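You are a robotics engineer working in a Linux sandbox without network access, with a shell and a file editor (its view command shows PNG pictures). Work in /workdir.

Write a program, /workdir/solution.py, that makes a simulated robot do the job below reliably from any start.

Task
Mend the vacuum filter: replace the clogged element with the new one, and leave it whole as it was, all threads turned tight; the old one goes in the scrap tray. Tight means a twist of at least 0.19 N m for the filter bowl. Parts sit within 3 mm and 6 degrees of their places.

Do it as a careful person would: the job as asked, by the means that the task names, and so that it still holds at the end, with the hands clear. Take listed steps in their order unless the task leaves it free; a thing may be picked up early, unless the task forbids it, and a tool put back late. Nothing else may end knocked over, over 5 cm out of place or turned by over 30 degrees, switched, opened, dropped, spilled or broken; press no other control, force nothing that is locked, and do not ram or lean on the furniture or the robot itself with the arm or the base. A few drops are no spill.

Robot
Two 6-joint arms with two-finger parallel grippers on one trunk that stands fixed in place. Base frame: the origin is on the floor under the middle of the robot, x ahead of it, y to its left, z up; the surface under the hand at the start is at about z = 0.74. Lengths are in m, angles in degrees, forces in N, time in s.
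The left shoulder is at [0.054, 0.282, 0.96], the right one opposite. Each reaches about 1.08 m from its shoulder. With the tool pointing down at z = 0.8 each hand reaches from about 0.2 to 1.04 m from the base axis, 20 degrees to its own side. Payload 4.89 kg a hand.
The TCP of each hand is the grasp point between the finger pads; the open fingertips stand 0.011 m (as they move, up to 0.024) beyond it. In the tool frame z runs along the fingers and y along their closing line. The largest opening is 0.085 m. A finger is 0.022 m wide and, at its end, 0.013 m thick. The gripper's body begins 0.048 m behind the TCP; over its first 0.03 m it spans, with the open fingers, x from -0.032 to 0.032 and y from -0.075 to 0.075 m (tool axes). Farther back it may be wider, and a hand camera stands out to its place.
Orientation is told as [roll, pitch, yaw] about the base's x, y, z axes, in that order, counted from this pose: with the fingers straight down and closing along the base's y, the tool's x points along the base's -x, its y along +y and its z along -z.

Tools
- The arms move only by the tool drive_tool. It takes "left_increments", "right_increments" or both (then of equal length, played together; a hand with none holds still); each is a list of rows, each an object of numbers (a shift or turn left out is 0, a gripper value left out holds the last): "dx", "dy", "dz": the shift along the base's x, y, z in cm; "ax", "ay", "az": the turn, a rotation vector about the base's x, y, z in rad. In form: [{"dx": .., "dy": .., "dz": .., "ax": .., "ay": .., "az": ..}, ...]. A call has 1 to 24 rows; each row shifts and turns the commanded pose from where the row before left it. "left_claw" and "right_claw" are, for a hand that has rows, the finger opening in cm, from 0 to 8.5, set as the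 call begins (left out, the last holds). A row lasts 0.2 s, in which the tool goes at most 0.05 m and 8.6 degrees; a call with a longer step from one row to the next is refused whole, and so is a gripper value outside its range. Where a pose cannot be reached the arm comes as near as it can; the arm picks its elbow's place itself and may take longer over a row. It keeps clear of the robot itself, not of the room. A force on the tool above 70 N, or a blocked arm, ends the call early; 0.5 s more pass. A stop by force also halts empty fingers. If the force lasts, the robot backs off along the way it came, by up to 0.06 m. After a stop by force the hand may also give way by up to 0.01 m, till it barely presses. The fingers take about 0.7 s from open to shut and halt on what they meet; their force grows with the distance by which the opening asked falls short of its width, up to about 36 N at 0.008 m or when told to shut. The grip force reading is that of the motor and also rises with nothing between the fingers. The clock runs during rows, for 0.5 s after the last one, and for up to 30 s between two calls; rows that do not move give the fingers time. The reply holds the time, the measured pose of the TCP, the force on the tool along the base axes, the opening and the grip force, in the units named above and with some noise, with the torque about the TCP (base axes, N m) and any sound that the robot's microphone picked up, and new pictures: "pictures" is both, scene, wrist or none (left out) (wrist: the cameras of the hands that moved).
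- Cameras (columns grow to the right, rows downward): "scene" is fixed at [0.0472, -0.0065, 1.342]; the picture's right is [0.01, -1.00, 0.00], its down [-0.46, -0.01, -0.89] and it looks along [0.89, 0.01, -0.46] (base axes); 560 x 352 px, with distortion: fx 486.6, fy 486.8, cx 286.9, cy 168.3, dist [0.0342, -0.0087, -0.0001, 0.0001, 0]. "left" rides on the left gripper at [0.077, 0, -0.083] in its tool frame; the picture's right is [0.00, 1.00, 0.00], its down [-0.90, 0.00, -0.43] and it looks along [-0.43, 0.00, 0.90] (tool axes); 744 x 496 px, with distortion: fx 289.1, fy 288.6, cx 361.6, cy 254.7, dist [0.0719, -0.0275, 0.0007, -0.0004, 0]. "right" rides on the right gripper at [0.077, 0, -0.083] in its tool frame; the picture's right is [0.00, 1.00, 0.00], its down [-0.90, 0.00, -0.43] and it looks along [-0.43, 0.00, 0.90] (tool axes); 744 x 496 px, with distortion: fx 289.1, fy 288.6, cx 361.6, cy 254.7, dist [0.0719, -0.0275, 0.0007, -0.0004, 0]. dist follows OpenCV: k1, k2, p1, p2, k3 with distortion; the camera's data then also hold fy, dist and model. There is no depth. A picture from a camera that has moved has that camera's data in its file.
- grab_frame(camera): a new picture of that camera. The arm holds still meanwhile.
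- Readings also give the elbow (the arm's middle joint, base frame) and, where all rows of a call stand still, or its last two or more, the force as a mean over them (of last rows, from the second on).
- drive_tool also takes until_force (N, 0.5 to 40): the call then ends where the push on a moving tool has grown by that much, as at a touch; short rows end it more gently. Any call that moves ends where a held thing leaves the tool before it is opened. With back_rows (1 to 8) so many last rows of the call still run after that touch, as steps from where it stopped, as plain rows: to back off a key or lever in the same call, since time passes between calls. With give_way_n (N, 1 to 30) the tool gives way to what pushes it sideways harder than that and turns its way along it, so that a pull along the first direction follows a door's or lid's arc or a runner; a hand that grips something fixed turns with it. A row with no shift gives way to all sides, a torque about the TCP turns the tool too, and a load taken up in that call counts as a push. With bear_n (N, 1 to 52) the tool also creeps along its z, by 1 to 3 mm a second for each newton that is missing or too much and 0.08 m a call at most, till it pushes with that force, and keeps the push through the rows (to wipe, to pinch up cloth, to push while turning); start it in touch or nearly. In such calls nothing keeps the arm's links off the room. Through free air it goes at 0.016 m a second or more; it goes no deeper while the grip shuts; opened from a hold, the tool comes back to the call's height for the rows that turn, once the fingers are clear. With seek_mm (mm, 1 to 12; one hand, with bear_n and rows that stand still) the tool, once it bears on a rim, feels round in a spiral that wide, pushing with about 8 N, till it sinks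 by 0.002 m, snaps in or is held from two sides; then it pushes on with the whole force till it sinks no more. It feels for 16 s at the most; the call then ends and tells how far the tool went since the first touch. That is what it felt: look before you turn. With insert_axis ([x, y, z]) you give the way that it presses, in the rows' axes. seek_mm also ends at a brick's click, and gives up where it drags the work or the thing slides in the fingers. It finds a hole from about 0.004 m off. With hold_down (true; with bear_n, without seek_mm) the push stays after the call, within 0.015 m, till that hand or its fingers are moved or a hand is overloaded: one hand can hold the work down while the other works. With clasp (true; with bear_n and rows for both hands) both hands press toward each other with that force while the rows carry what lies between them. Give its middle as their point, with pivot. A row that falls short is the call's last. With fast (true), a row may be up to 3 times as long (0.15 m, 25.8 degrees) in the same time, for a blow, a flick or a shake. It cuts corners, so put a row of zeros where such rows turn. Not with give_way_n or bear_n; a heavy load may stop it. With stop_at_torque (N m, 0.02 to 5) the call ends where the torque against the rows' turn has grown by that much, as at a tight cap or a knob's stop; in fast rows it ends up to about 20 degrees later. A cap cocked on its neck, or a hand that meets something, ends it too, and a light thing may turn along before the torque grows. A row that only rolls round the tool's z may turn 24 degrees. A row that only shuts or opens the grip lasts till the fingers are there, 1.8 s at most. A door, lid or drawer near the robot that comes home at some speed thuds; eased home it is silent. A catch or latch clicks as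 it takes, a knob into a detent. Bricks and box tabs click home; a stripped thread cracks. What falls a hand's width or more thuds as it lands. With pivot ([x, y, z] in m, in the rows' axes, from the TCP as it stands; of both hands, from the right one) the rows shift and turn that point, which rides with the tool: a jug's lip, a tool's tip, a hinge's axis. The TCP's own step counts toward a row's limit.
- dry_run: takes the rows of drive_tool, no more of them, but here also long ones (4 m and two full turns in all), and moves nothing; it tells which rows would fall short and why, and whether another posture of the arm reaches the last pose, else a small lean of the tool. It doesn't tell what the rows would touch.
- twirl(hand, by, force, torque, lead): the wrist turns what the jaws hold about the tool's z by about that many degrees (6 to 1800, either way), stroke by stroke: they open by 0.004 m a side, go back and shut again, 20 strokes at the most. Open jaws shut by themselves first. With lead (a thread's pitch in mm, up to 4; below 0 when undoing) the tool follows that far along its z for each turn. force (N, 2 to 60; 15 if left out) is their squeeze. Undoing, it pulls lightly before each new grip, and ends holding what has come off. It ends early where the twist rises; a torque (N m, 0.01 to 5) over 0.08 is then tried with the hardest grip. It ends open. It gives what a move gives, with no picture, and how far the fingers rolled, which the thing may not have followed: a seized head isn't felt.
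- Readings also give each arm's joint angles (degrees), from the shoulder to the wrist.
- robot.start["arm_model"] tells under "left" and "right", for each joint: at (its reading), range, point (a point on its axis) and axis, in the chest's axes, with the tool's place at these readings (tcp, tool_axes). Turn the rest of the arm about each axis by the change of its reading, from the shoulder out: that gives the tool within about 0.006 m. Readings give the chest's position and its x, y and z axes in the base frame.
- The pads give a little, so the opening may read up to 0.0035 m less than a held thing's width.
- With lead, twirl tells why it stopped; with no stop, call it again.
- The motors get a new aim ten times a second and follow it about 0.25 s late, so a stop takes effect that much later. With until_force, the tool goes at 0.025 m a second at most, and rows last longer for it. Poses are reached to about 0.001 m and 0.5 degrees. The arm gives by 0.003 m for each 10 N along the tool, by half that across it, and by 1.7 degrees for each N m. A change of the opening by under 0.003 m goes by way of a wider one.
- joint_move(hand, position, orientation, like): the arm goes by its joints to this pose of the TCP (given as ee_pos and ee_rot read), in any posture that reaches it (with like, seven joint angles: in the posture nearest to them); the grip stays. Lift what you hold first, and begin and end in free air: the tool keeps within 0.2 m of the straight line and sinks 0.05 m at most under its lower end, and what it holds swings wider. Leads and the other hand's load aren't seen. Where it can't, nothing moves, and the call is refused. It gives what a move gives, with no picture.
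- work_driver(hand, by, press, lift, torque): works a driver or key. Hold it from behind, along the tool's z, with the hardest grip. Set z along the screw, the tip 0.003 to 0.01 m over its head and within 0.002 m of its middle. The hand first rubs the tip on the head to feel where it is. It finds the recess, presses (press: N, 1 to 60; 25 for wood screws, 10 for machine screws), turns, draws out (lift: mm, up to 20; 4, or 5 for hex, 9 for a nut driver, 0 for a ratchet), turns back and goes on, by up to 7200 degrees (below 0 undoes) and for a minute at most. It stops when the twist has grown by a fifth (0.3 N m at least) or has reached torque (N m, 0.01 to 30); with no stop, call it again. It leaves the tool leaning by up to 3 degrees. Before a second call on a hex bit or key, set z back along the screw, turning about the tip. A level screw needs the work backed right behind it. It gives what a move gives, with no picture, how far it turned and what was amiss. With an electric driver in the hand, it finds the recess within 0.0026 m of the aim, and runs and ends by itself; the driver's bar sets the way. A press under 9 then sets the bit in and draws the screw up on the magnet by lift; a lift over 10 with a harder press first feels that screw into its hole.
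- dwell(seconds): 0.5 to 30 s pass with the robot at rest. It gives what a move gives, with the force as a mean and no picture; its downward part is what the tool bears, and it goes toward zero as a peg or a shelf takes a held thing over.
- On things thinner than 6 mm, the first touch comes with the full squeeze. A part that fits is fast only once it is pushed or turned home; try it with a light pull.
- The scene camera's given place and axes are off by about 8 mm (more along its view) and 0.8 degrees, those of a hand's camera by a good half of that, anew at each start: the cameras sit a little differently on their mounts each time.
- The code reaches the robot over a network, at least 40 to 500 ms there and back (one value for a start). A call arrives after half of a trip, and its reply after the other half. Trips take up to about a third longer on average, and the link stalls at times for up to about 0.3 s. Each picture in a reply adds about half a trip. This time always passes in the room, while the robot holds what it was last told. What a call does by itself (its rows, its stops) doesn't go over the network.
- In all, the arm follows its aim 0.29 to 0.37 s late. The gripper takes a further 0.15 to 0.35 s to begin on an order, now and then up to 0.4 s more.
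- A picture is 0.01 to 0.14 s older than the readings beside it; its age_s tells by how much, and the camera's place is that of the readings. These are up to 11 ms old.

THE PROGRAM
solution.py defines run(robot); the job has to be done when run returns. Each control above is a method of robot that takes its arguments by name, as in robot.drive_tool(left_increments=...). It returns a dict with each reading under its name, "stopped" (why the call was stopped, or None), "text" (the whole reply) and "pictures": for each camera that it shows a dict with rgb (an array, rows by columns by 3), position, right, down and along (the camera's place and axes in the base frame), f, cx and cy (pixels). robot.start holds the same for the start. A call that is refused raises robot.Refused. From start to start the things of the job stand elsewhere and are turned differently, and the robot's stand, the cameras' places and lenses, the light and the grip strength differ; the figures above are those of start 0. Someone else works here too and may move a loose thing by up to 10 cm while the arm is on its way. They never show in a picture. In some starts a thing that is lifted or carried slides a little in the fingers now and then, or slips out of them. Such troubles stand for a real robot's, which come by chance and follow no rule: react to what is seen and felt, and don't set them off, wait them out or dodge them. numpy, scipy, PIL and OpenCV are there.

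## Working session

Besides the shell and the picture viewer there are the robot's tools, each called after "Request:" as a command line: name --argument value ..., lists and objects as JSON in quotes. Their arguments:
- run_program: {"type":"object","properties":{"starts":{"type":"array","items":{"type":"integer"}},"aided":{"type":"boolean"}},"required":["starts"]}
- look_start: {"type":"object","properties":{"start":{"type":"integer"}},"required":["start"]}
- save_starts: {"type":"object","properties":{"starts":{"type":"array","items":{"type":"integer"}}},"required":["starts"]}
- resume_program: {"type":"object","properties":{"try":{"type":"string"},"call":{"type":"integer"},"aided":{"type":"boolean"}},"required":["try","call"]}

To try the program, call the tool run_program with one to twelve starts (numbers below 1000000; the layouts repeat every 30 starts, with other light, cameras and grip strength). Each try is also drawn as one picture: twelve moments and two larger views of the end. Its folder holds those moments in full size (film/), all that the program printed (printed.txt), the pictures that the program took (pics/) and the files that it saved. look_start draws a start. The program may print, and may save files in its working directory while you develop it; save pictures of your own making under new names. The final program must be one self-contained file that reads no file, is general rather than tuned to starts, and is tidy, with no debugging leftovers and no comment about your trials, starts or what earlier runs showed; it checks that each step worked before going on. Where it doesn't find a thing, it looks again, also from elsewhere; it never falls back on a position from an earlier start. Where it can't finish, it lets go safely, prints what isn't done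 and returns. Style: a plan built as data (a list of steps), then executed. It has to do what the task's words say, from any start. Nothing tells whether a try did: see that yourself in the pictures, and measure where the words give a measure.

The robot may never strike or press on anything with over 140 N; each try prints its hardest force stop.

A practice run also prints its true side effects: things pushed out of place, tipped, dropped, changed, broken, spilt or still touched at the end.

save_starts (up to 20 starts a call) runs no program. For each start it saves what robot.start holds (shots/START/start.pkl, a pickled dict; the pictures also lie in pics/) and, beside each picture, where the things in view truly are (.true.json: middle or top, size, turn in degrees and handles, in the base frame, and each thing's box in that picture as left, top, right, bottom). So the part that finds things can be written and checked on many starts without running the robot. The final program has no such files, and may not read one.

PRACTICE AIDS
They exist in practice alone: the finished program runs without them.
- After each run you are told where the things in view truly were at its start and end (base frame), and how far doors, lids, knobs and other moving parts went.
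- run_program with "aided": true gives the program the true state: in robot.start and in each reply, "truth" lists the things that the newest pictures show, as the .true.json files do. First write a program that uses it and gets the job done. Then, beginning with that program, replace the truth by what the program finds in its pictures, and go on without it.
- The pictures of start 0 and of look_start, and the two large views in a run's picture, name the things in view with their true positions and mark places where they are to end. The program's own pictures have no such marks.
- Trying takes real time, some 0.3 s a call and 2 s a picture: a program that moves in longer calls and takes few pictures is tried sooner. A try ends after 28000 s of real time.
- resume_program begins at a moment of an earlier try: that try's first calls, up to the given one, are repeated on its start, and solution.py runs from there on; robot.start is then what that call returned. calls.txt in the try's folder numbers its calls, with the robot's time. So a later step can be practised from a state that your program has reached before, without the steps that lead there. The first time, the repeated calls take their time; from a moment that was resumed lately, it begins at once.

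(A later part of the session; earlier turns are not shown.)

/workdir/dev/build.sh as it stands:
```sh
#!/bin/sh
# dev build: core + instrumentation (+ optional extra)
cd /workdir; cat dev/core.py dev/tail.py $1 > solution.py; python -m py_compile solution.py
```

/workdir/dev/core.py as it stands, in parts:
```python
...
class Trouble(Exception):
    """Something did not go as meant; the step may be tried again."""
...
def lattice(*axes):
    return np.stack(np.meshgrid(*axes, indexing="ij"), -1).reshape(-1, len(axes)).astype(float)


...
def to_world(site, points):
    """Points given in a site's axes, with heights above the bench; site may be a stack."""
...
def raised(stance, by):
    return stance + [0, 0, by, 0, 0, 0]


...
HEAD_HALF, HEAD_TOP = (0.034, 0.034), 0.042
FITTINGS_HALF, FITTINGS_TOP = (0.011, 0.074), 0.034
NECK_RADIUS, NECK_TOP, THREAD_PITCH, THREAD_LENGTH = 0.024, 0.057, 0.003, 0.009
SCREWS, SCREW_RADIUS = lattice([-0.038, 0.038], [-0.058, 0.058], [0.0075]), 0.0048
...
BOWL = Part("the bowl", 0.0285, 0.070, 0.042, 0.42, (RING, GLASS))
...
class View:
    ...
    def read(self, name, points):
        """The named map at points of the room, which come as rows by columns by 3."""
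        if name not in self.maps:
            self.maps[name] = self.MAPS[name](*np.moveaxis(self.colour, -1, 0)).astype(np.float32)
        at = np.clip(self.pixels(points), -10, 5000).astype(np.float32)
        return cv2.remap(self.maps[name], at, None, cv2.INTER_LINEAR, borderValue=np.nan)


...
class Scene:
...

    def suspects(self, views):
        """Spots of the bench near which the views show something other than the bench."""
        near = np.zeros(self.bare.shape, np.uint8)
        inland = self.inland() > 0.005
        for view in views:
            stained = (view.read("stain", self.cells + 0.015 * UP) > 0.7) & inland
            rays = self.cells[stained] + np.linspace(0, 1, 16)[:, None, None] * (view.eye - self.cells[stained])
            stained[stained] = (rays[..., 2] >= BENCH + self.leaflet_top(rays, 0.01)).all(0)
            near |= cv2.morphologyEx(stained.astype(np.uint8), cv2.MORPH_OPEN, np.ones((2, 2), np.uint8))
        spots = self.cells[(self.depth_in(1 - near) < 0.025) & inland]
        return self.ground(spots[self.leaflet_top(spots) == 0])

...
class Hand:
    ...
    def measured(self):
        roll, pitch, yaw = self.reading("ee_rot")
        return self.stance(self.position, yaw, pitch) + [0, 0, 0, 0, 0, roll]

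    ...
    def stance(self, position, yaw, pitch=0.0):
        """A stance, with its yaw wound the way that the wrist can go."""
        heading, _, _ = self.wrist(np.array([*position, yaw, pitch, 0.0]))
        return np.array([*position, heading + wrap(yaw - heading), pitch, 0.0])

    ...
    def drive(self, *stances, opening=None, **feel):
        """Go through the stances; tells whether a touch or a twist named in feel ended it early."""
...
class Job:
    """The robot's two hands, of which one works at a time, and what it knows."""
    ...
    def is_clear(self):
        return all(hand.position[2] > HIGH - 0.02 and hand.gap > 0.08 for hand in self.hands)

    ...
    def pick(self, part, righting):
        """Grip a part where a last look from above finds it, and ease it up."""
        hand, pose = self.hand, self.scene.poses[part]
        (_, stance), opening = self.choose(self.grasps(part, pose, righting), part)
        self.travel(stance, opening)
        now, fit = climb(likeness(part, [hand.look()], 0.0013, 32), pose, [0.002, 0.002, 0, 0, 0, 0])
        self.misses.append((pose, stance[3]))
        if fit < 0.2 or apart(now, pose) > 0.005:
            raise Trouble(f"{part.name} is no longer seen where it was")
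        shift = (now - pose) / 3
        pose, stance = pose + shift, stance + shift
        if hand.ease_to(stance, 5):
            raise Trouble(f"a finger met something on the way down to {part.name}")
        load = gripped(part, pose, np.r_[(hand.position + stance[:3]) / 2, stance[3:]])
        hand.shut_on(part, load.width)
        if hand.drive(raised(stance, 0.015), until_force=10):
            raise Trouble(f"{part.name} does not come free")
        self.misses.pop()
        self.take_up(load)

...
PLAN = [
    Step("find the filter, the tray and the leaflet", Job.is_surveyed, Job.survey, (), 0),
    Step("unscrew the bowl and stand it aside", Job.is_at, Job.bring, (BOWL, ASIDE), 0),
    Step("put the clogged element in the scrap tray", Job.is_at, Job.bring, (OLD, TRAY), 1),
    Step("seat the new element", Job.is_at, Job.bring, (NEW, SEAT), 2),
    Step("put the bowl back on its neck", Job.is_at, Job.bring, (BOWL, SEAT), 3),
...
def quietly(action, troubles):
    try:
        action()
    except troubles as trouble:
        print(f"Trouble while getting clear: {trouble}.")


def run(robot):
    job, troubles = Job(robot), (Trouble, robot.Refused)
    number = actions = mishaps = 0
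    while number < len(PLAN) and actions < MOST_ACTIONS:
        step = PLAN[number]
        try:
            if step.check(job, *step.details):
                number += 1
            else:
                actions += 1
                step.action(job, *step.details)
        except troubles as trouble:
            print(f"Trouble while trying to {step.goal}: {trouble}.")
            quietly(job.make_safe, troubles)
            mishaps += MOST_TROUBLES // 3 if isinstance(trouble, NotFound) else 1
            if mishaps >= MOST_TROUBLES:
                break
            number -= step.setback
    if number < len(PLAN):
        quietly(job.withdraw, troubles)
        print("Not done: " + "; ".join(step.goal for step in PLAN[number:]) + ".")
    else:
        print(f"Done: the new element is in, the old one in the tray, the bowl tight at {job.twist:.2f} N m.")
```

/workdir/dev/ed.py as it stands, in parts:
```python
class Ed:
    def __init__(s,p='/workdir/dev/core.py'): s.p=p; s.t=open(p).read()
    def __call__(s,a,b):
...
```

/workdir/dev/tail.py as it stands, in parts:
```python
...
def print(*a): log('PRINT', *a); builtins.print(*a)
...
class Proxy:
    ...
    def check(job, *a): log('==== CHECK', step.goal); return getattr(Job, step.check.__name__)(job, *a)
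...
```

View /tmp/m26.png

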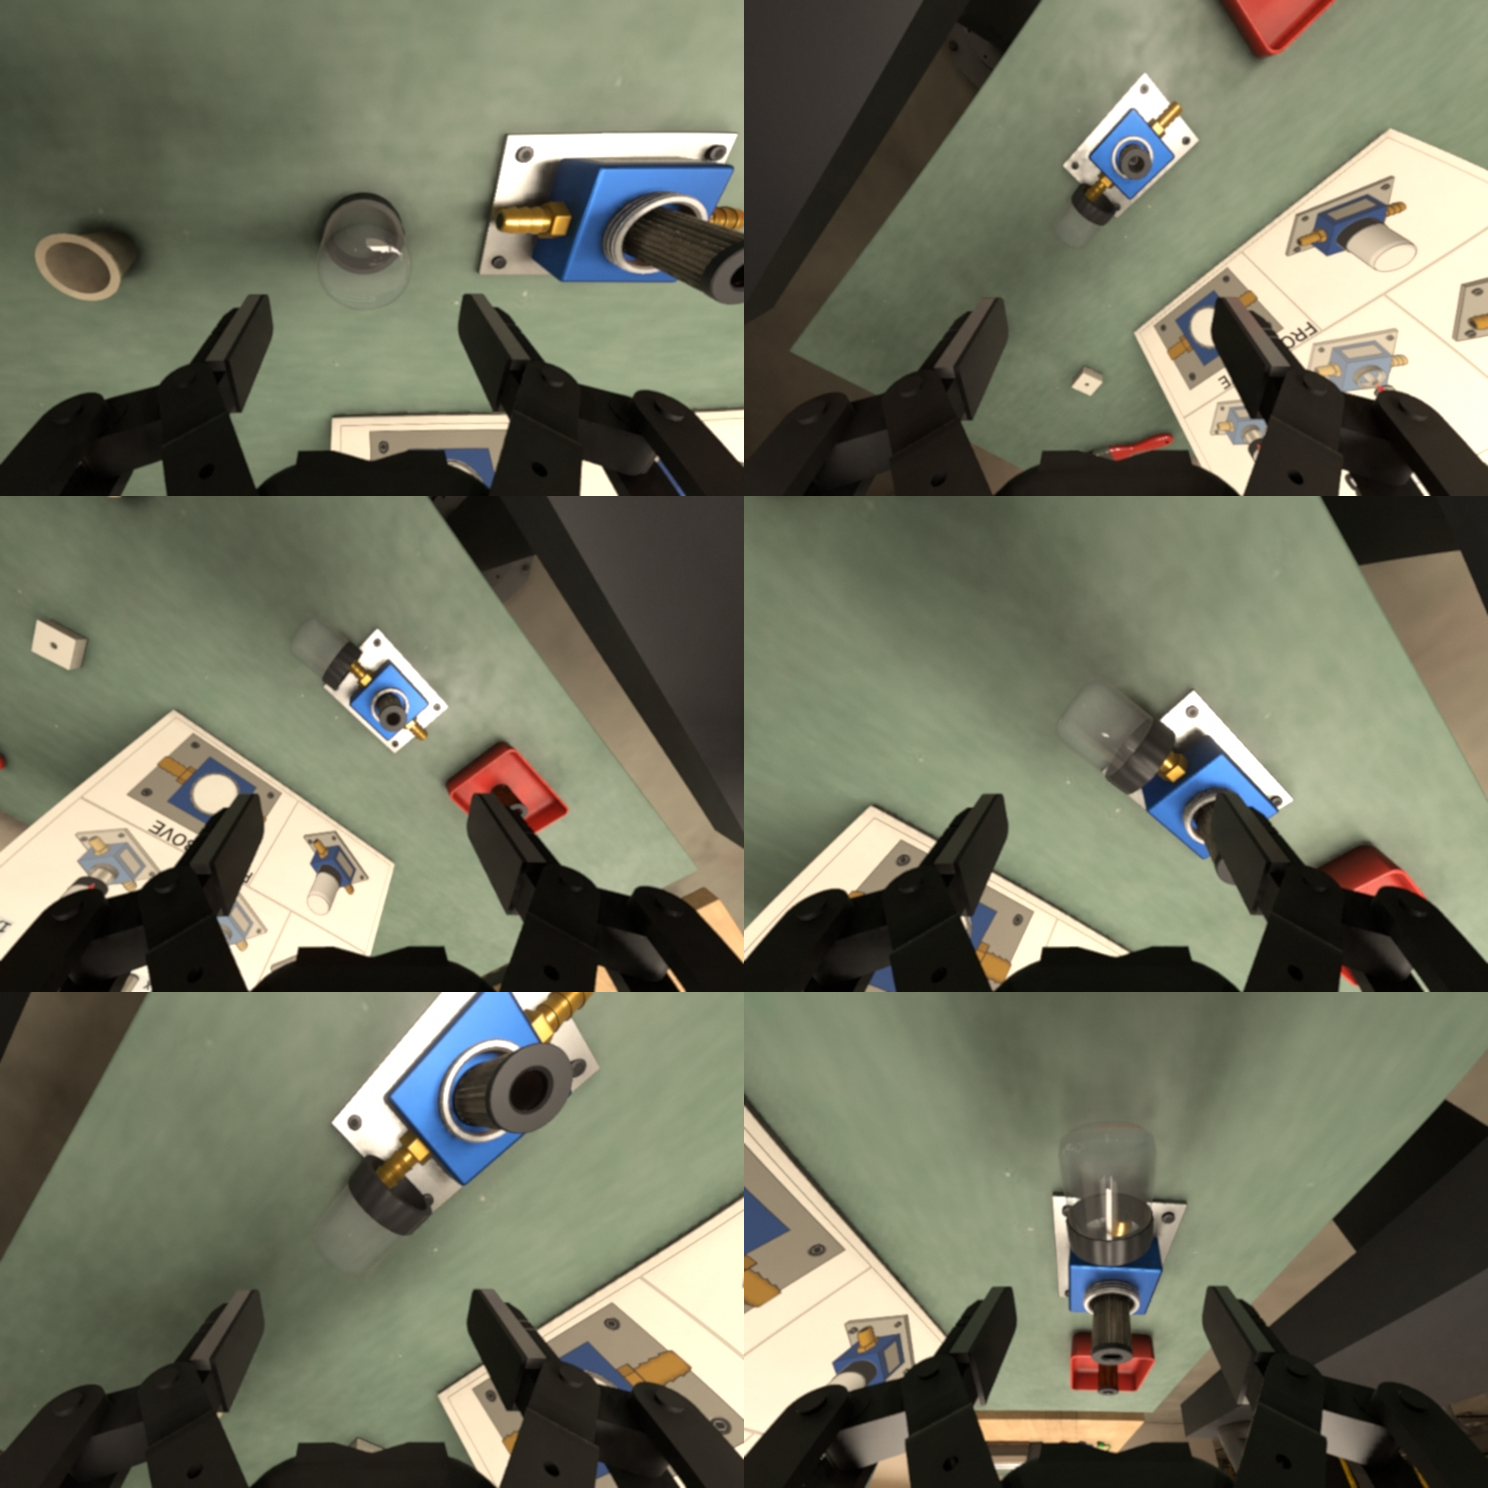

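```bash
cd /workdir; cp dev/core.py dev/solution_ok2.py; cat dev/ed.py; cat dev/py; sed -n 160,196p runs/026_start26/calls.txt | tr '\n' ';'; python3 - <<'EOF'
p='/workdir/dev/core.py'
s=open(p).read()
def rep(a,b):
    global s
    assert s.count(a)==1,(a,s.count(a))
    s=s.replace(a,b)
rep('''FITTINGS_HALF, FITTINGS_TOP = (0.011, 0.074), 0.034
''','''FITTINGS_HALF, FITTINGS_TOP, FITTING_TIPS = (0.011, 0.074), 0.034, lattice([0], [-0.074, 0.074], [0.025])
''')
rep('''    def suspects(self, views):
''','''    def way_out(self, part, pose):
        """The shift that a part needs before it can be lifted: a fallen bowl may have a fitting in its mouth."""
        tips, axis = to_world(self.filter, FITTING_TIPS) - pose[:3], pose[3:]
        depths = tips @ axis + part.height / 2 + 0.01
        inside = (np.linalg.norm(np.cross(tips, axis), axis=1) < part.radius) & (depths < 0.8 * part.height)
        return (part is BOWL) * max(0.0, *depths * inside) * np.r_[axis[:2], max(axis[2], 0.0)]

    def suspects(self, views):
''')
rep('''        if hand.drive(raised(stance, 0.015), until_force=10):
            raise Trouble(f"{part.name} does not come free")
''','''        stance[:3] += self.scene.way_out(part, pose)
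        if hand.drive(raised(stance, 0.003), raised(stance, 0.015), until_force=10):
            hand.aim = hand.measured()
            raise Trouble(f"{part.name} does not come free")
''')
rep('''    job, troubles = Job(robot), (Trouble, robot.Refused)
''','''    job, troubles, done = Job(robot), (Trouble, robot.Refused), set()
''')
rep('''        step = PLAN[number]
        try:
            if step.check(job, *step.details):
                number += 1
''','''        step = PLAN[number]
        done -= {later for later in PLAN[number:] if later.details[:1] == step.details[:1]}
        try:
            if step.check(job, *step.details):
                done.add(step)
                number += 1
''')
rep('''        quietly(job.withdraw, troubles)
        print("Not done: " + "; ".join(step.goal for step in PLAN[number:]) + ".")
    else:
''','''        quietly(job.withdraw, troubles)
        if job.is_clear():
            done.add(PLAN[-1])
    if len(done) < len(PLAN):
        print("Not done: " + "; ".join(step.goal for step in PLAN if step not in done) + ".")
    else:
''')
open(p,'w').write(s)
EOF
sh dev/build.sh
```

```text
class Ed:
    def __init__(s,p='/workdir/dev/core.py'): s.p=p; s.t=open(p).read()
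    def __call__(s,a,b):
        assert s.t.count(a)==1,(s.t.count(a),a); s.t=s.t.replace(a,b)
    def between(s,a,b,new):
        assert s.t.count(a)==1,(s.t.count(a),a); i=s.t.index(a); j=s.t.index(b,i); s.t=s.t[:i]+new+s.t[j:]
    def save(s): open(s.p,'w').write(s.t)
#!/bin/sh
OMP_NUM_THREADS=1 OPENBLAS_NUM_THREADS=1 PYTHONPATH=/workdir/dev:$PYTHONPATH exec python "$@"
160 352.9 s grab_frame;161 354.6 s drive_tool;162 356.0 s drive_tool;163 357.4 s drive_tool;164 358.7 s drive_tool;165 360.1 s drive_tool;166 361.4 s drive_tool;167 362.6 s drive_tool;168 364.1 s drive_tool;169 365.4 s drive_tool;170 366.8 s drive_tool;171 368.1 s drive_tool;172 369.5 s drive_tool;173 372.3 s drive_tool;174 374.0 s drive_tool;175 375.4 s drive_tool;176 375.8 s dry_run;177 379.5 s drive_tool;178 381.2 s drive_tool;179 381.7 s dry_run;180 385.5 s drive_tool;181 385.9 s grab_frame;182 390.2 s drive_tool;183 390.6 s grab_frame;184 396.5 s dry_run;185 399.3 s drive_tool;186 399.7 s grab_frame;187 404.0 s drive_tool;188 404.5 s grab_frame;189 407.1 s dry_run;190 412.8 s drive_tool;191 413.2 s grab_frame;192 414.9 s drive_tool;193 416.3 s drive_tool;194 417.7 s drive_tool;195 419.1 s drive_tool;196 420.7 s drive_tool;
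```

Request:
resume_program --try "026_start26" --call 178

```text
start 26: the program ran to its end; ended at 2087 s after 701 calls; force stops 6, the hardest at 70 N; side effects: vf bowl is still touched; picture: runs/027_start26/film.png
truly, at the start (base frame, m): new element middle [0.524, 0.016, 0.766], turned -170.0 degrees; filter bowl middle [0.385, 0.0, 0.817], turned -90.0 degrees; clogged element middle [0.385, 0.0, 0.808], turned -90.0 degrees; scrap top [0.365, 0.235, 0.744], turned -90.0 degrees; filter leaflet middle [0.687, 0.024, 0.873], turned -88.0 degrees; white sensor block middle [0.615, -0.32, 0.749], turned 12.0 degrees; scrap tray middle [0.365, 0.235, 0.757], turned -90.0 degrees; wet pulp pot middle [0.415, -0.34, 0.756], turned -103.0 degrees
truly, at the end (base frame, m): new element middle [0.385, 0.0, 0.808], turned -169.0 degrees; filter bowl middle [0.187, 0.279, 0.714], turned 78.0 degrees; clogged element middle [0.365, 0.237, 0.77], turned -90.0 degrees; scrap top [0.365, 0.236, 0.744], turned -90.0 degrees; scrap tray middle [0.365, 0.236, 0.757], turned -90.0 degrees; filter leaflet middle [0.687, 0.024, 0.873], turned -88.0 degrees
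Trouble while trying to unscrew the bowl and stand it aside: the bowl was not found.
Trouble while trying to unscrew the bowl and stand it aside: the right hand was held up: stopped in row 8 (right hand): the force on the tool passed its limit at 70 N (the readings are from after the stop); the commanded pose is now the measured one.
Trouble while trying to unscrew the bowl and stand it aside: the right hand was held up: stopped in row 5 (right hand): the force on the tool passed its limit at 70 N (the readings are from after the stop); the commanded pose is now the measured one.
Trouble while trying to unscrew the bowl and stand it aside: the right hand was held up: stopped in row 8 (right hand): the force on the tool passed its limit at 70 N (the readings are from after the stop); the commanded pose is now the measured one.
Trouble while trying to unscrew the bowl and stand it aside: the right hand was held up: stopped in row 2 (right hand): the force on the tool passed its limit at 70 N (the readings are from after the stop); the commanded pose is now the measured one.
Trouble while trying to unscrew the bowl and stand it aside: the right hand was held up: stopped in row 8 (right hand): the force on the tool passed its limit at 70 N (the readings are from after the stop); the commanded pose is now the measured one.
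Trouble while trying to unscrew the bowl and stand it aside: the right hand was held up: stopped in row 8 (right hand): the force on the tool passed its limit at 70 N (the readings are from after the stop); the commanded pose is now the measured one.
```

```bash
cd /workdir/runs/027_start26; grep -vE '^  [0-9]+ [rl] t=' log.txt | grep -v VIEW | cut -c1-250 | head -150
```

```text
==== CHECK find the filter, the tray and the leaflet
      TEXT ['heard: thud']
   * find_site 0.8s ('filter', [0.383, -0.004, -3.25], 0.66)
   * find_site 0.9s ('tray', [0.361, 0.234, -0.039], 0.88)
   * find_site 1.7s ('leaflet', [0.683, 0.023, 1.265], 1.0)
   * find_site 0.2s ('tray', [0.361, 0.234, -0.062], 0.88)
>> calibrate
   * choose 1.5s (28, [0.383, -0.004, 0.897, 81.75, 0.0], 0.085, 'awk', np.float64(0.0))
   * fit_mount 0.9s ([0.385, 0.0003, -0.1516], [-1.3, 4.4, -2.8, -0.3, -3.1, -3.8], None)
   * find_site 0.2s ('tray', [0.366, 0.238, 1.603], 0.88)
   * likely_poses 5.5s ('the new element', 76713, [([0.216, 0.287, 0.755], 90, 0.5), ([0.764, -0.482, 0.755], 90, 0.4), ([0.366, 0.234, 0.77], 0, 0.33), ([0.222, 0.275, 0.766], 0, 0.33), ([0.222, 0.275, 0.766], 0, 0.32), ([0.776, -0.507, 0.755], 90, 
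==== CHECK find the filter, the tray and the leaflet
==== CHECK unscrew the bowl and stand it aside
   * choose 2.4s (28, [0.385, 0.0, 0.922, -45.152, 0.0], 0.085, 'awk', np.float64(0.0))
   * find_site 0.2s ('tray', [0.356, 0.225, 15.54], 0.53)
   * likely_poses 0.4s ('the bowl', 2106, [([0.367, -0.012, 0.81], 90, 0.27)])
   * likely_poses 0.7s ('the bowl', 4050, [([0.396, 0.001, 0.813], 9, 0.21)])
   * measure 1.6s ('the bowl', [0.3672, -0.0125, 0.8105], [-1.0, -0.01, 0.0], 'tilt', 90, 'fit', 0.22, 'TRUE', None)
   * choose 0.9s (28, [0.385, 0.0, 1.04, 44.848, 0.0], 0.085, 'awk', np.float64(0.0))
   * find_site 0.2s ('tray', [0.368, 0.232, -6.444], 1.0)
   * likely_poses 5.3s ('the bowl', 74230, [([0.227, 0.303, 0.768], 90, 0.43), ([0.396, 0.221, 0.772], 90, 0.32), ([0.232, 0.298, 0.768], 90, 0.31), ([0.384, 0.251, 0.772], 90, 0.28), ([0.341, 0.241, 0.772], 90, 0.27), ([0.353, 0.245, 0.772], 90, 0.2
      DRY right hand would fall short: row 2, 3, 4 (row 2: the arm would meet the other arm; short by 0.111 m and 0.0 degrees; no clear posture reaches the last pose from here)
      DRY right hand would fall short: row 2, 3, 4 (row 2: the arm would meet the other arm; short by 0.101 m and 8.0 degrees; no clear posture reaches the last pose from here)
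      DRY right hand would fall short: row 2, 3, 4 (row 2: the arm would meet the other arm; short by 0.099 m and 8.0 degrees; no clear posture reaches the last pose from here)
      DRY right hand would fall short: row 2, 3, 4 (row 2: the arm would meet the other arm; short by 0.099 m and 8.0 degrees; no clear posture reaches the last pose from here)
      DRY right hand would fall short: row 2, 3, 4 (row 2: the arm would meet the other arm; short by 0.099 m and 16.0 degrees; no clear posture reaches the last pose from here)
      DRY right hand would fall short: row 2, 3, 4, 5 (row 2: the arm would meet the other arm; short by 0.105 m and 4.0 degrees; no clear posture reaches the last pose from here)
      DRY right hand would fall short: row 2, 3, 4 (row 2: the arm would meet the other arm; short by 0.108 m and 4.0 degrees; no clear posture reaches the last pose from here; it does with the tool turned by [1.0, 29.0, 6.0] degrees about the base a
      DRY right hand would fall short: row 2, 3, 4, 5 (row 2: the arm would meet the other arm; short by 0.111 m and 0.0 degrees; no clear posture reaches the last pose from here)
      DRY right hand would fall short: row 2, 3, 4, 5, 6, 7, 8 (row 2: the arm would meet the other arm; short by 0.125 m and 29.0 degrees; no clear posture reaches the last pose from here)
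      DRY right hand would fall short: row 2, 3, 4, 5 (row 2: the arm would meet the other arm; short by 0.062 m and 5.0 degrees; no clear posture reaches the last pose from here)
      DRY right hand would fall short: row 2, 3, 4 (row 2: the arm would meet the other arm; short by 0.126 m and 10.0 degrees; no clear posture reaches the last pose from here; it does with the tool turned by [8.0, 29.0, 0.0] degrees about the base 
      DRY right hand would fall short: row 2, 3, 4 (row 2: the arm would meet the other arm; short by 0.122 m and 10.0 degrees; no clear posture reaches the last pose from here)
      DRY right hand would fall short: row 2, 3, 4 (row 2: the arm would meet the other arm; short by 0.059 m and 5.0 degrees; no clear posture reaches the last pose from here; it does with the tool turned by [15.0, 25.0, 6.0] degrees about the base 
      DRY right hand would fall short: row 2, 3, 4, 5 (row 2: the arm would meet the other arm; short by 0.122 m and 10.0 degrees; no clear posture reaches the last pose from here; it does with the tool turned by [15.0, 25.0, 5.0] degrees about the b
      DRY right hand would fall short: row 2, 3, 4, 5 (row 2: the arm would meet the other arm; short by 0.059 m and 5.0 degrees; no clear posture reaches the last pose from here)
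      DRY right hand would fall short: row 2, 3, 4 (row 2: the arm would meet the other arm; short by 0.127 m and 19.0 degrees; no clear posture reaches the last pose from here)
      DRY right hand would fall short: row 2, 3, 4 (row 2: the arm would meet the other arm; short by 0.071 m and 12.0 degrees; no clear posture reaches the last pose from here)
      DRY right hand would fall short: row 2, 3, 4 (row 2: the arm would meet the other arm; short by 0.085 m and 7.0 degrees; no clear posture reaches the last pose from here)
      DRY right hand would fall short: row 2, 3, 4 (row 2: the arm would meet the other arm; short by 0.105 m and 4.0 degrees; no clear posture reaches the last pose from here; it does with the tool turned by [0.0, 15.0, 3.0] degrees about the base a
      DRY right hand would fall short: row 2, 3, 4, 5 (row 2: the arm would meet the other arm; short by 0.108 m and 4.0 degrees; no clear posture reaches the last pose from here)
   * choose 0.3s (28, [0.396, 0.221, 0.878, -45.152, 0.0], 0.085, 'awk', np.float64(0.0))
   * find_site 0.2s ('tray', [0.365, 0.239, 0.065], 0.91)
   * likely_poses 0.4s ('the bowl', 2106, [([0.39, 0.227, 0.772], 90, 0.14)])
   * likely_poses 0.6s ('the bowl', 4050, [([0.393, 0.22, 0.796], 74, 0.2)])
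   * measure 1.6s ('the bowl', [0.3908, 0.2252, 0.7725], [1.0, 0.09, 0.0], 'tilt', 90, 'fit', 0.15, 'TRUE', None)
   * choose 0.9s (28, [0.385, 0.0, 0.922, 44.848, 0.0], 0.085, 'awk', np.float64(0.0))
   * find_site 0.2s ('tray', [0.372, 0.205, -1.837], 0.57)
   * likely_poses 0.4s ('the bowl', 2106, [([0.368, -0.017, 0.81], 90, 0.31)])
   * likely_poses 0.7s ('the bowl', 4050, [([0.37, -0.021, 0.83], 54, 0.15)])
   * measure 1.6s ('the bowl', [0.3682, -0.0169, 0.8105], [-1.0, -0.04, 0.0], 'tilt', 90, 'fit', 0.23, 'TRUE', None)
   * choose 0.9s (28, [0.384, -0.3, 1.04, -45.152, 0.0], 0.085, 'awk', np.float64(0.0))
   * find_site 0.1s ('tray', [0.215, 0.084, 66.471], 0.02)
   * likely_poses 4.2s ('the bowl', 60034, [([0.62, -0.315, 0.768], 90, 0.35), ([0.759, -0.474, 0.768], 90, 0.3), ([0.754, -0.472, 0.768], 90, 0.29), ([0.777, -0.498, 0.775], 0, 0.28), ([0.719, -0.474, 0.768], 90, 0.26), ([0.717, -0.485, 0.768], 90, 
   * choose 1.7s (28, [0.62, -0.315, 0.874, 44.848, 0.0], 0.085, 'awk', np.float64(0.0))
   * find_site 0.1s ('tray', [0.46, 0.088, 38.212], 0.0)
   * likely_poses 0.4s ('the bowl', 2106, [([0.629, -0.318, 0.768], 90, -0.02)])
   * likely_poses 0.4s ('the bowl', 4050, [([0.604, -0.327, 0.789], 24, -0.03)])
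   * measure 1.2s ('the bowl', [0.6292, -0.3179, 0.7685], [0.98, 0.21, 0.0], 'tilt', 90, 'fit', -0.07, 'TRUE', None)
   * choose 0.9s (28, [0.386, 0.3, 1.04, -45.152, 0.0], 0.085, 'awk', np.float64(0.0))
   * find_site 0.1s ('tray', [0.364, 0.233, 0.398], 1.0)
   * likely_poses 5.8s ('the bowl', 101218, [([0.36, 0.046, 0.774], 90, 0.33), ([0.361, 0.054, 0.78], 180, 0.31), ([0.23, 0.311, 0.768], 90, 0.3), ([0.371, 0.036, 0.774], 90, 0.29), ([0.412, 0.044, 0.774], 90, 0.27), ([0.234, 0.245, 0.768], 90, 0.27)
   * choose 2.4s (28, [0.36, 0.046, 0.878, 44.848, 0.0], 0.085, 'awk', np.float64(0.0))
   * find_site 0.3s ('tray', [0.368, 0.231, 1.522], 0.59)
   * likely_poses 0.6s ('the bowl', 2106, [([0.384, 0.031, 0.81], 90, 0.19)])
   * likely_poses 0.8s ('the bowl', 4050, [([0.365, 0.029, 0.842], 58, 0.22)])
   * measure 1.9s ('the bowl', [0.3583, 0.0213, 0.8105], [-0.93, 0.37, 0.0], 'tilt', 90, 'fit', 0.17, 'TRUE', None)
   * choose 1.1s (28, [0.335, 0.0, 1.04, -45.152, 0.0], 0.085, 'awk', np.float64(0.0))
   * find_site 0.1s ('tray', [0.368, 0.231, 0.98], 1.0)
   * likely_poses 3.6s ('the bowl', 68172, [([0.37, 0.262, 0.772], 90, 0.49), ([0.379, 0.282, 0.772], 90, 0.41), ([0.363, 0.272, 0.772], 90, 0.39), ([0.336, 0.24, 0.772], 90, 0.37), ([0.333, 0.229, 0.772], 90, 0.36), ([0.368, 0.284, 0.772], 90, 0.36)
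   * choose 1.7s (28, [0.37, 0.262, 0.878, 44.848, 0.0], 0.085, 'awk', np.float64(0.0))
   * find_site 0.1s ('tray', [0.367, 0.236, -0.631], 0.97)
   * likely_poses 0.3s ('the bowl', 2106, [([0.377, 0.262, 0.772], 90, 0.14)])
   * likely_poses 0.6s ('the bowl', 4050, [([0.384, 0.265, 0.791], 62, 0.18)])
   * measure 1.3s ('the bowl', [0.3778, 0.2526, 0.7725], [-0.33, 0.95, 0.0], 'tilt', 90, 'fit', 0.13, 'TRUE', None)
   * choose 0.8s (28, [0.379, 0.282, 0.878, -45.152, 0.0], 0.085, 'awk', np.float64(0.0))
   * find_site 0.1s ('tray', [0.367, 0.235, -2.787], 1.0)
   * likely_poses 0.4s ('the bowl', 2106, [([0.382, 0.259, 0.772], 90, 0.23)])
   * likely_poses 0.6s ('the bowl', 4050, [([0.383, 0.264, 0.802], 68, 0.16)])
   * measure 1.4s ('the bowl', [0.3809, 0.2599, 0.7725], [-0.11, 0.99, 0.0], 'tilt', 90, 'fit', 0.13, 'TRUE', None)
   * choose 1.0s (28, [0.336, 0.24, 0.878, 44.848, 0.0], 0.085, 'awk', np.float64(0.0))
   * find_site 0.1s ('tray', [0.369, 0.237, -0.122], 0.91)
   * likely_poses 0.4s ('the bowl', 2106, [([0.363, 0.262, 0.772], 90, 0.19)])
   * likely_poses 0.7s ('the bowl', 4050, [([0.343, 0.234, 0.803], 25, 0.21)])
   * measure 1.6s ('the bowl', [0.3636, 0.2663, 0.7725], [0.23, 0.97, 0.0], 'tilt', 90, 'fit', 0.16, 'TRUE', None)
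   * choose 1.0s (28, [0.634, -0.35, 1.04, -45.152, 0.0], 0.085, 'awk', np.float64(0.0))
   * find_site 0.1s ('tray', [0.448, 0.147, 73.091], 0.22)
   * likely_poses 10.1s ('the bowl', 179400, [([0.398, 0.024, 0.81], 90, 0.4), ([0.373, 0.075, 0.768], 90, 0.4), ([0.785, -0.505, 0.768], 90, 0.33), ([0.87, -0.359, 0.768], 90, 0.32), ([0.864, -0.354, 0.775], 180, 0.32), ([0.345, 0.024, 0.774], 90, 0
   * choose 3.7s (28, [0.398, 0.024, 0.916, 44.848, 0.0], 0.085, 'awk', np.float64(0.0))
   * find_site 0.2s ('tray', [0.364, 0.227, 4.417], 0.69)
   * likely_poses 0.4s ('the bowl', 2106, [([0.388, 0.036, 0.81], 90, 0.24)])
   * likely_poses 0.7s ('the bowl', 4050, [([0.387, 0.003, 0.819], 26, 0.26)])
   * measure 1.6s ('the bowl', [0.3877, 0.0348, 0.8105], [-0.26, 0.97, 0.0], 'tilt', 90, 'fit', 0.17, 'TRUE', None)
   * choose 1.0s (28, [0.373, 0.075, 0.874, -45.152, 0.0], 0.085, 'awk', np.float64(0.0))
   * find_site 0.2s ('tray', [0.367, 0.227, -2.759], 0.91)
   * likely_poses 0.4s ('the bowl', 2106, [([0.383, 0.057, 0.774], 90, 0.02)])
   * likely_poses 0.4s ('the bowl', 4050, [([0.377, 0.072, 0.793], 28, 0.1)])
   * measure 1.2s ('the bowl', [0.3852, 0.0579, 0.7735], [0.88, 0.48, 0.0], 'tilt', 90, 'fit', 0.04, 'TRUE', None)
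   * choose 0.9s (28, [0.785, -0.505, 0.874, 44.848, 0.0], 0.085, 'awk', np.float64(0.0))
   * find_site 0.1s ('tray', [0.247, 0.107, -77.759], 0.0)
   * likely_poses 0.4s ('the bowl', 2106, [([0.773, -0.504, 0.775], 0, 0.26)])
   * likely_poses 0.6s ('the bowl', 4050, [([0.773, -0.488, 0.778], 31, 0.39)])
   * measure 1.4s ('the bowl', [0.7742, -0.4879, 0.7757], [-0.04, 0.5, 0.87], 'tilt', 30, 'fit', 0.29, 'TRUE', None)
   * choose 1.0s (28, [0.87, -0.359, 0.874, -45.152, 0.0], 0.085, 'awk', np.float64(0.0))
   * find_site 0.1s ('tray', [0.247, 0.107, -77.759], 0.0)
   * likely_poses 0.4s ('the bowl', 2106, [([0.858, -0.365, 0.768], 90, -0.01)])
   * likely_poses 0.5s ('the bowl', 4050, [([0.855, -0.36, 0.778], 70, -0.01)])
   * measure 1.2s ('the bowl', [0.8584, -0.3641, 0.7685], [0.97, -0.26, 0.0], 'tilt', 90, 'fit', -0.04, 'TRUE', None)
   * choose 0.3s (28, [0.385, 0.0, 1.062, -35.152, 0.0], 0.085, 'awk', np.float64(0.0))
>> calibrate
   * choose 0.4s (28, [0.385, 0.0, 0.897, 84.848, 0.0], 0.085, 'awk', np.float64(0.0))
   * fit_mount 0.5s ([0.3856, 0.0007, 0.2876], [2.2, 3.4, -5.8, 3.7, -5.6, -1.5], None)
   * choose 0.6s (28, [0.636, 0.35, 1.04, -44.712, 0.0], 0.085, 'awk', np.float64(0.0))
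   * find_site 0.1s ('tray', [0.384, 0.239, -16.777], 0.6)
   * likely_poses 10.4s ('the bowl', 215124, [([0.359, 0.63, 0.768], 90, 0.44), ([0.413, 0.636, 0.768], 90, 0.39), ([0.418, 0.629, 0.768], 90, 0.36), ([0.417, 0.629, 0.768], 90, 0.36), ([0.423, 0.643, 0.768], 90, 0.36), ([0.448, 0.629, 0.768], 90, 0.
   * choose 3.9s (28, [0.359, 0.63, 0.874, 45.288, 0.0], 0.085, 'awk', np.float64(0.0))
   * find_site 0.1s ('tray', [0.311, 0.375, -79.073], 0.01)
   * likely_poses 0.4s ('the bowl', 2106, [([0.331, 0.649, 0.768], 90, 0.05)])
   * likely_poses 0.6s ('the bowl', 4050, [([0.38, 0.645, 0.8], 59, 0.08)])
   * measure 1.4s ('the bowl', [0.3316, 0.6484, 0.7685], [0.99, 0.11, 0.0], 'tilt', 90, 'fit', 0.01, 'TRUE', None)
   * choose 0.9s (28, [0.413, 0.636, 0.874, -44.712, 0.0], 0.085, 'awk', np.float64(0.0))
   * find_site 0.1s ('tray', [0.359, 0.379, 18.249], 0.01)
   * likely_poses 0.4s ('the bowl', 2106, [([0.445, 0.656, 0.768], 90, 0.07)])
   * likely_poses 0.6s ('the bowl', 4050, [([0.429, 0.656, 0.794], 62, 0.02)])
   * measure 1.4s ('the bowl', [0.4464, 0.6561, 0.7685], [-0.93, 0.38, 0.0], 'tilt', 90, 'fit', -0.0, 'TRUE', None)
   * choose 0.9s (28, [0.448, 0.629, 0.874, 45.288, 0.0], 0.085, 'awk', np.float64(0.0))
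   * find_site 0.2s ('tray', [0.412, 0.347, 57.241], 0.05)
   * likely_poses 0.4s ('the bowl', 2106, [([0.459, 0.652, 0.768], 90, 0.0)])
   * likely_poses 0.7s ('the bowl', 4050, [([0.472, 0.637, 0.795], 54, 0.05)])
   * measure 1.6s ('the bowl', [0.4587, 0.6528, 0.7685], [-0.98, -0.19, 0.0], 'tilt', 90, 'fit', 0.0, 'TRUE', None)
   * choose 0.3s (28, [0.384, -0.55, 1.04, -45.152, 0.0], 0.085, 'awk', np.float64(0.0))
   * find_site 0.1s ('tray', [0.246, 0.081, -75.952], 0.01)
   * likely_poses 4.1s ('the bowl', 68042, [([0.761, -0.472, 0.768], 90, 0.28), ([0.779, -0.483, 0.768], 90, 0.24), ([0.787, -0.46, 0.768], 90, 0.24), ([0.754, -0.469, 0.768], 90, 0.23), ([0.78, -0.468, 0.768], 90, 0.2), ([0.796, -0.464, 0.768], 90, 
   * choose 0.3s (28, [0.386, 0.55, 1.04, 45.288, 0.0], 0.085, 'awk', np.float64(0.0))
   * find_site 0.1s ('tray', [0.369, 0.258, -7.102], 0.59)
   * likely_poses 4.5s ('the bowl', 79430, [([0.342, 0.279, 0.772], 90, 0.28), ([0.355, 0.275, 0.772], 90, 0.25), ([0.342, 0.229, 0.772], 90, 0.25), ([0.358, 0.23, 0.772], 90, 0.23), ([0.358, 0.231, 0.772], 90, 0.23), ([0.248, 0.269, 0.768], 90, 0.22
PRINT Trouble while trying to unscrew the bowl and stand it aside: the bowl was not found.
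>> make_safe
==== CHECK unscrew the bowl and stand it aside
   * choose 0.3s (28, [0.385, 0.0, 1.04, -44.712, 0.0], 0.085, 'awk', np.float64(0.0))
   * find_site 0.1s ('tray', [0.369, 0.237, -3.13], 1.0)
   * likely_poses 3.7s ('the bowl', 69680, [([0.339, 0.241, 0.772], 90, 0.32), ([0.38, 0.204, 0.772], 90, 0.26), ([0.333, 0.225, 0.772], 90, 0.25), ([0.618, -0.326, 0.768], 90, 0.23), ([0.402, -0.03, 0.81], 90, 0.22), ([0.392, 0.215, 0.772], 90, 0.21
   * choose 1.7s (28, [0.339, 0.241, 0.878, 45.288, 0.0], 0.085, 'awk', np.float64(0.0))
   * find_site 0.2s ('tray', [0.369, 0.238, 0.723], 0.91)
   * likely_poses 0.5s ('the bowl', 2106, [([0.346, 0.253, 0.772], 90, 0.13)])
   * likely_poses 1.1s ('the bowl', 4050, [([0.344, 0.236, 0.802], 22, 0.24)])
   * measure 2.2s ('the bowl', [0.3526, 0.2609, 0.7953], [0.0, 0.86, 0.51], 'tilt', 60, 'fit', 0.19, 'TRUE', None)
   * choose 1.2s (28, [0.386, 0.001, 0.922, -44.712, 0.0], 0.085, 'awk', np.float64(0.0))
   * find_site 0.2s ('tray', [0.356, 0.225, 12.73], 0.54)
   * likely_poses 0.5s ('the bowl', 2106, [([0.366, 0.017, 0.81], 90, 0.28)])
```

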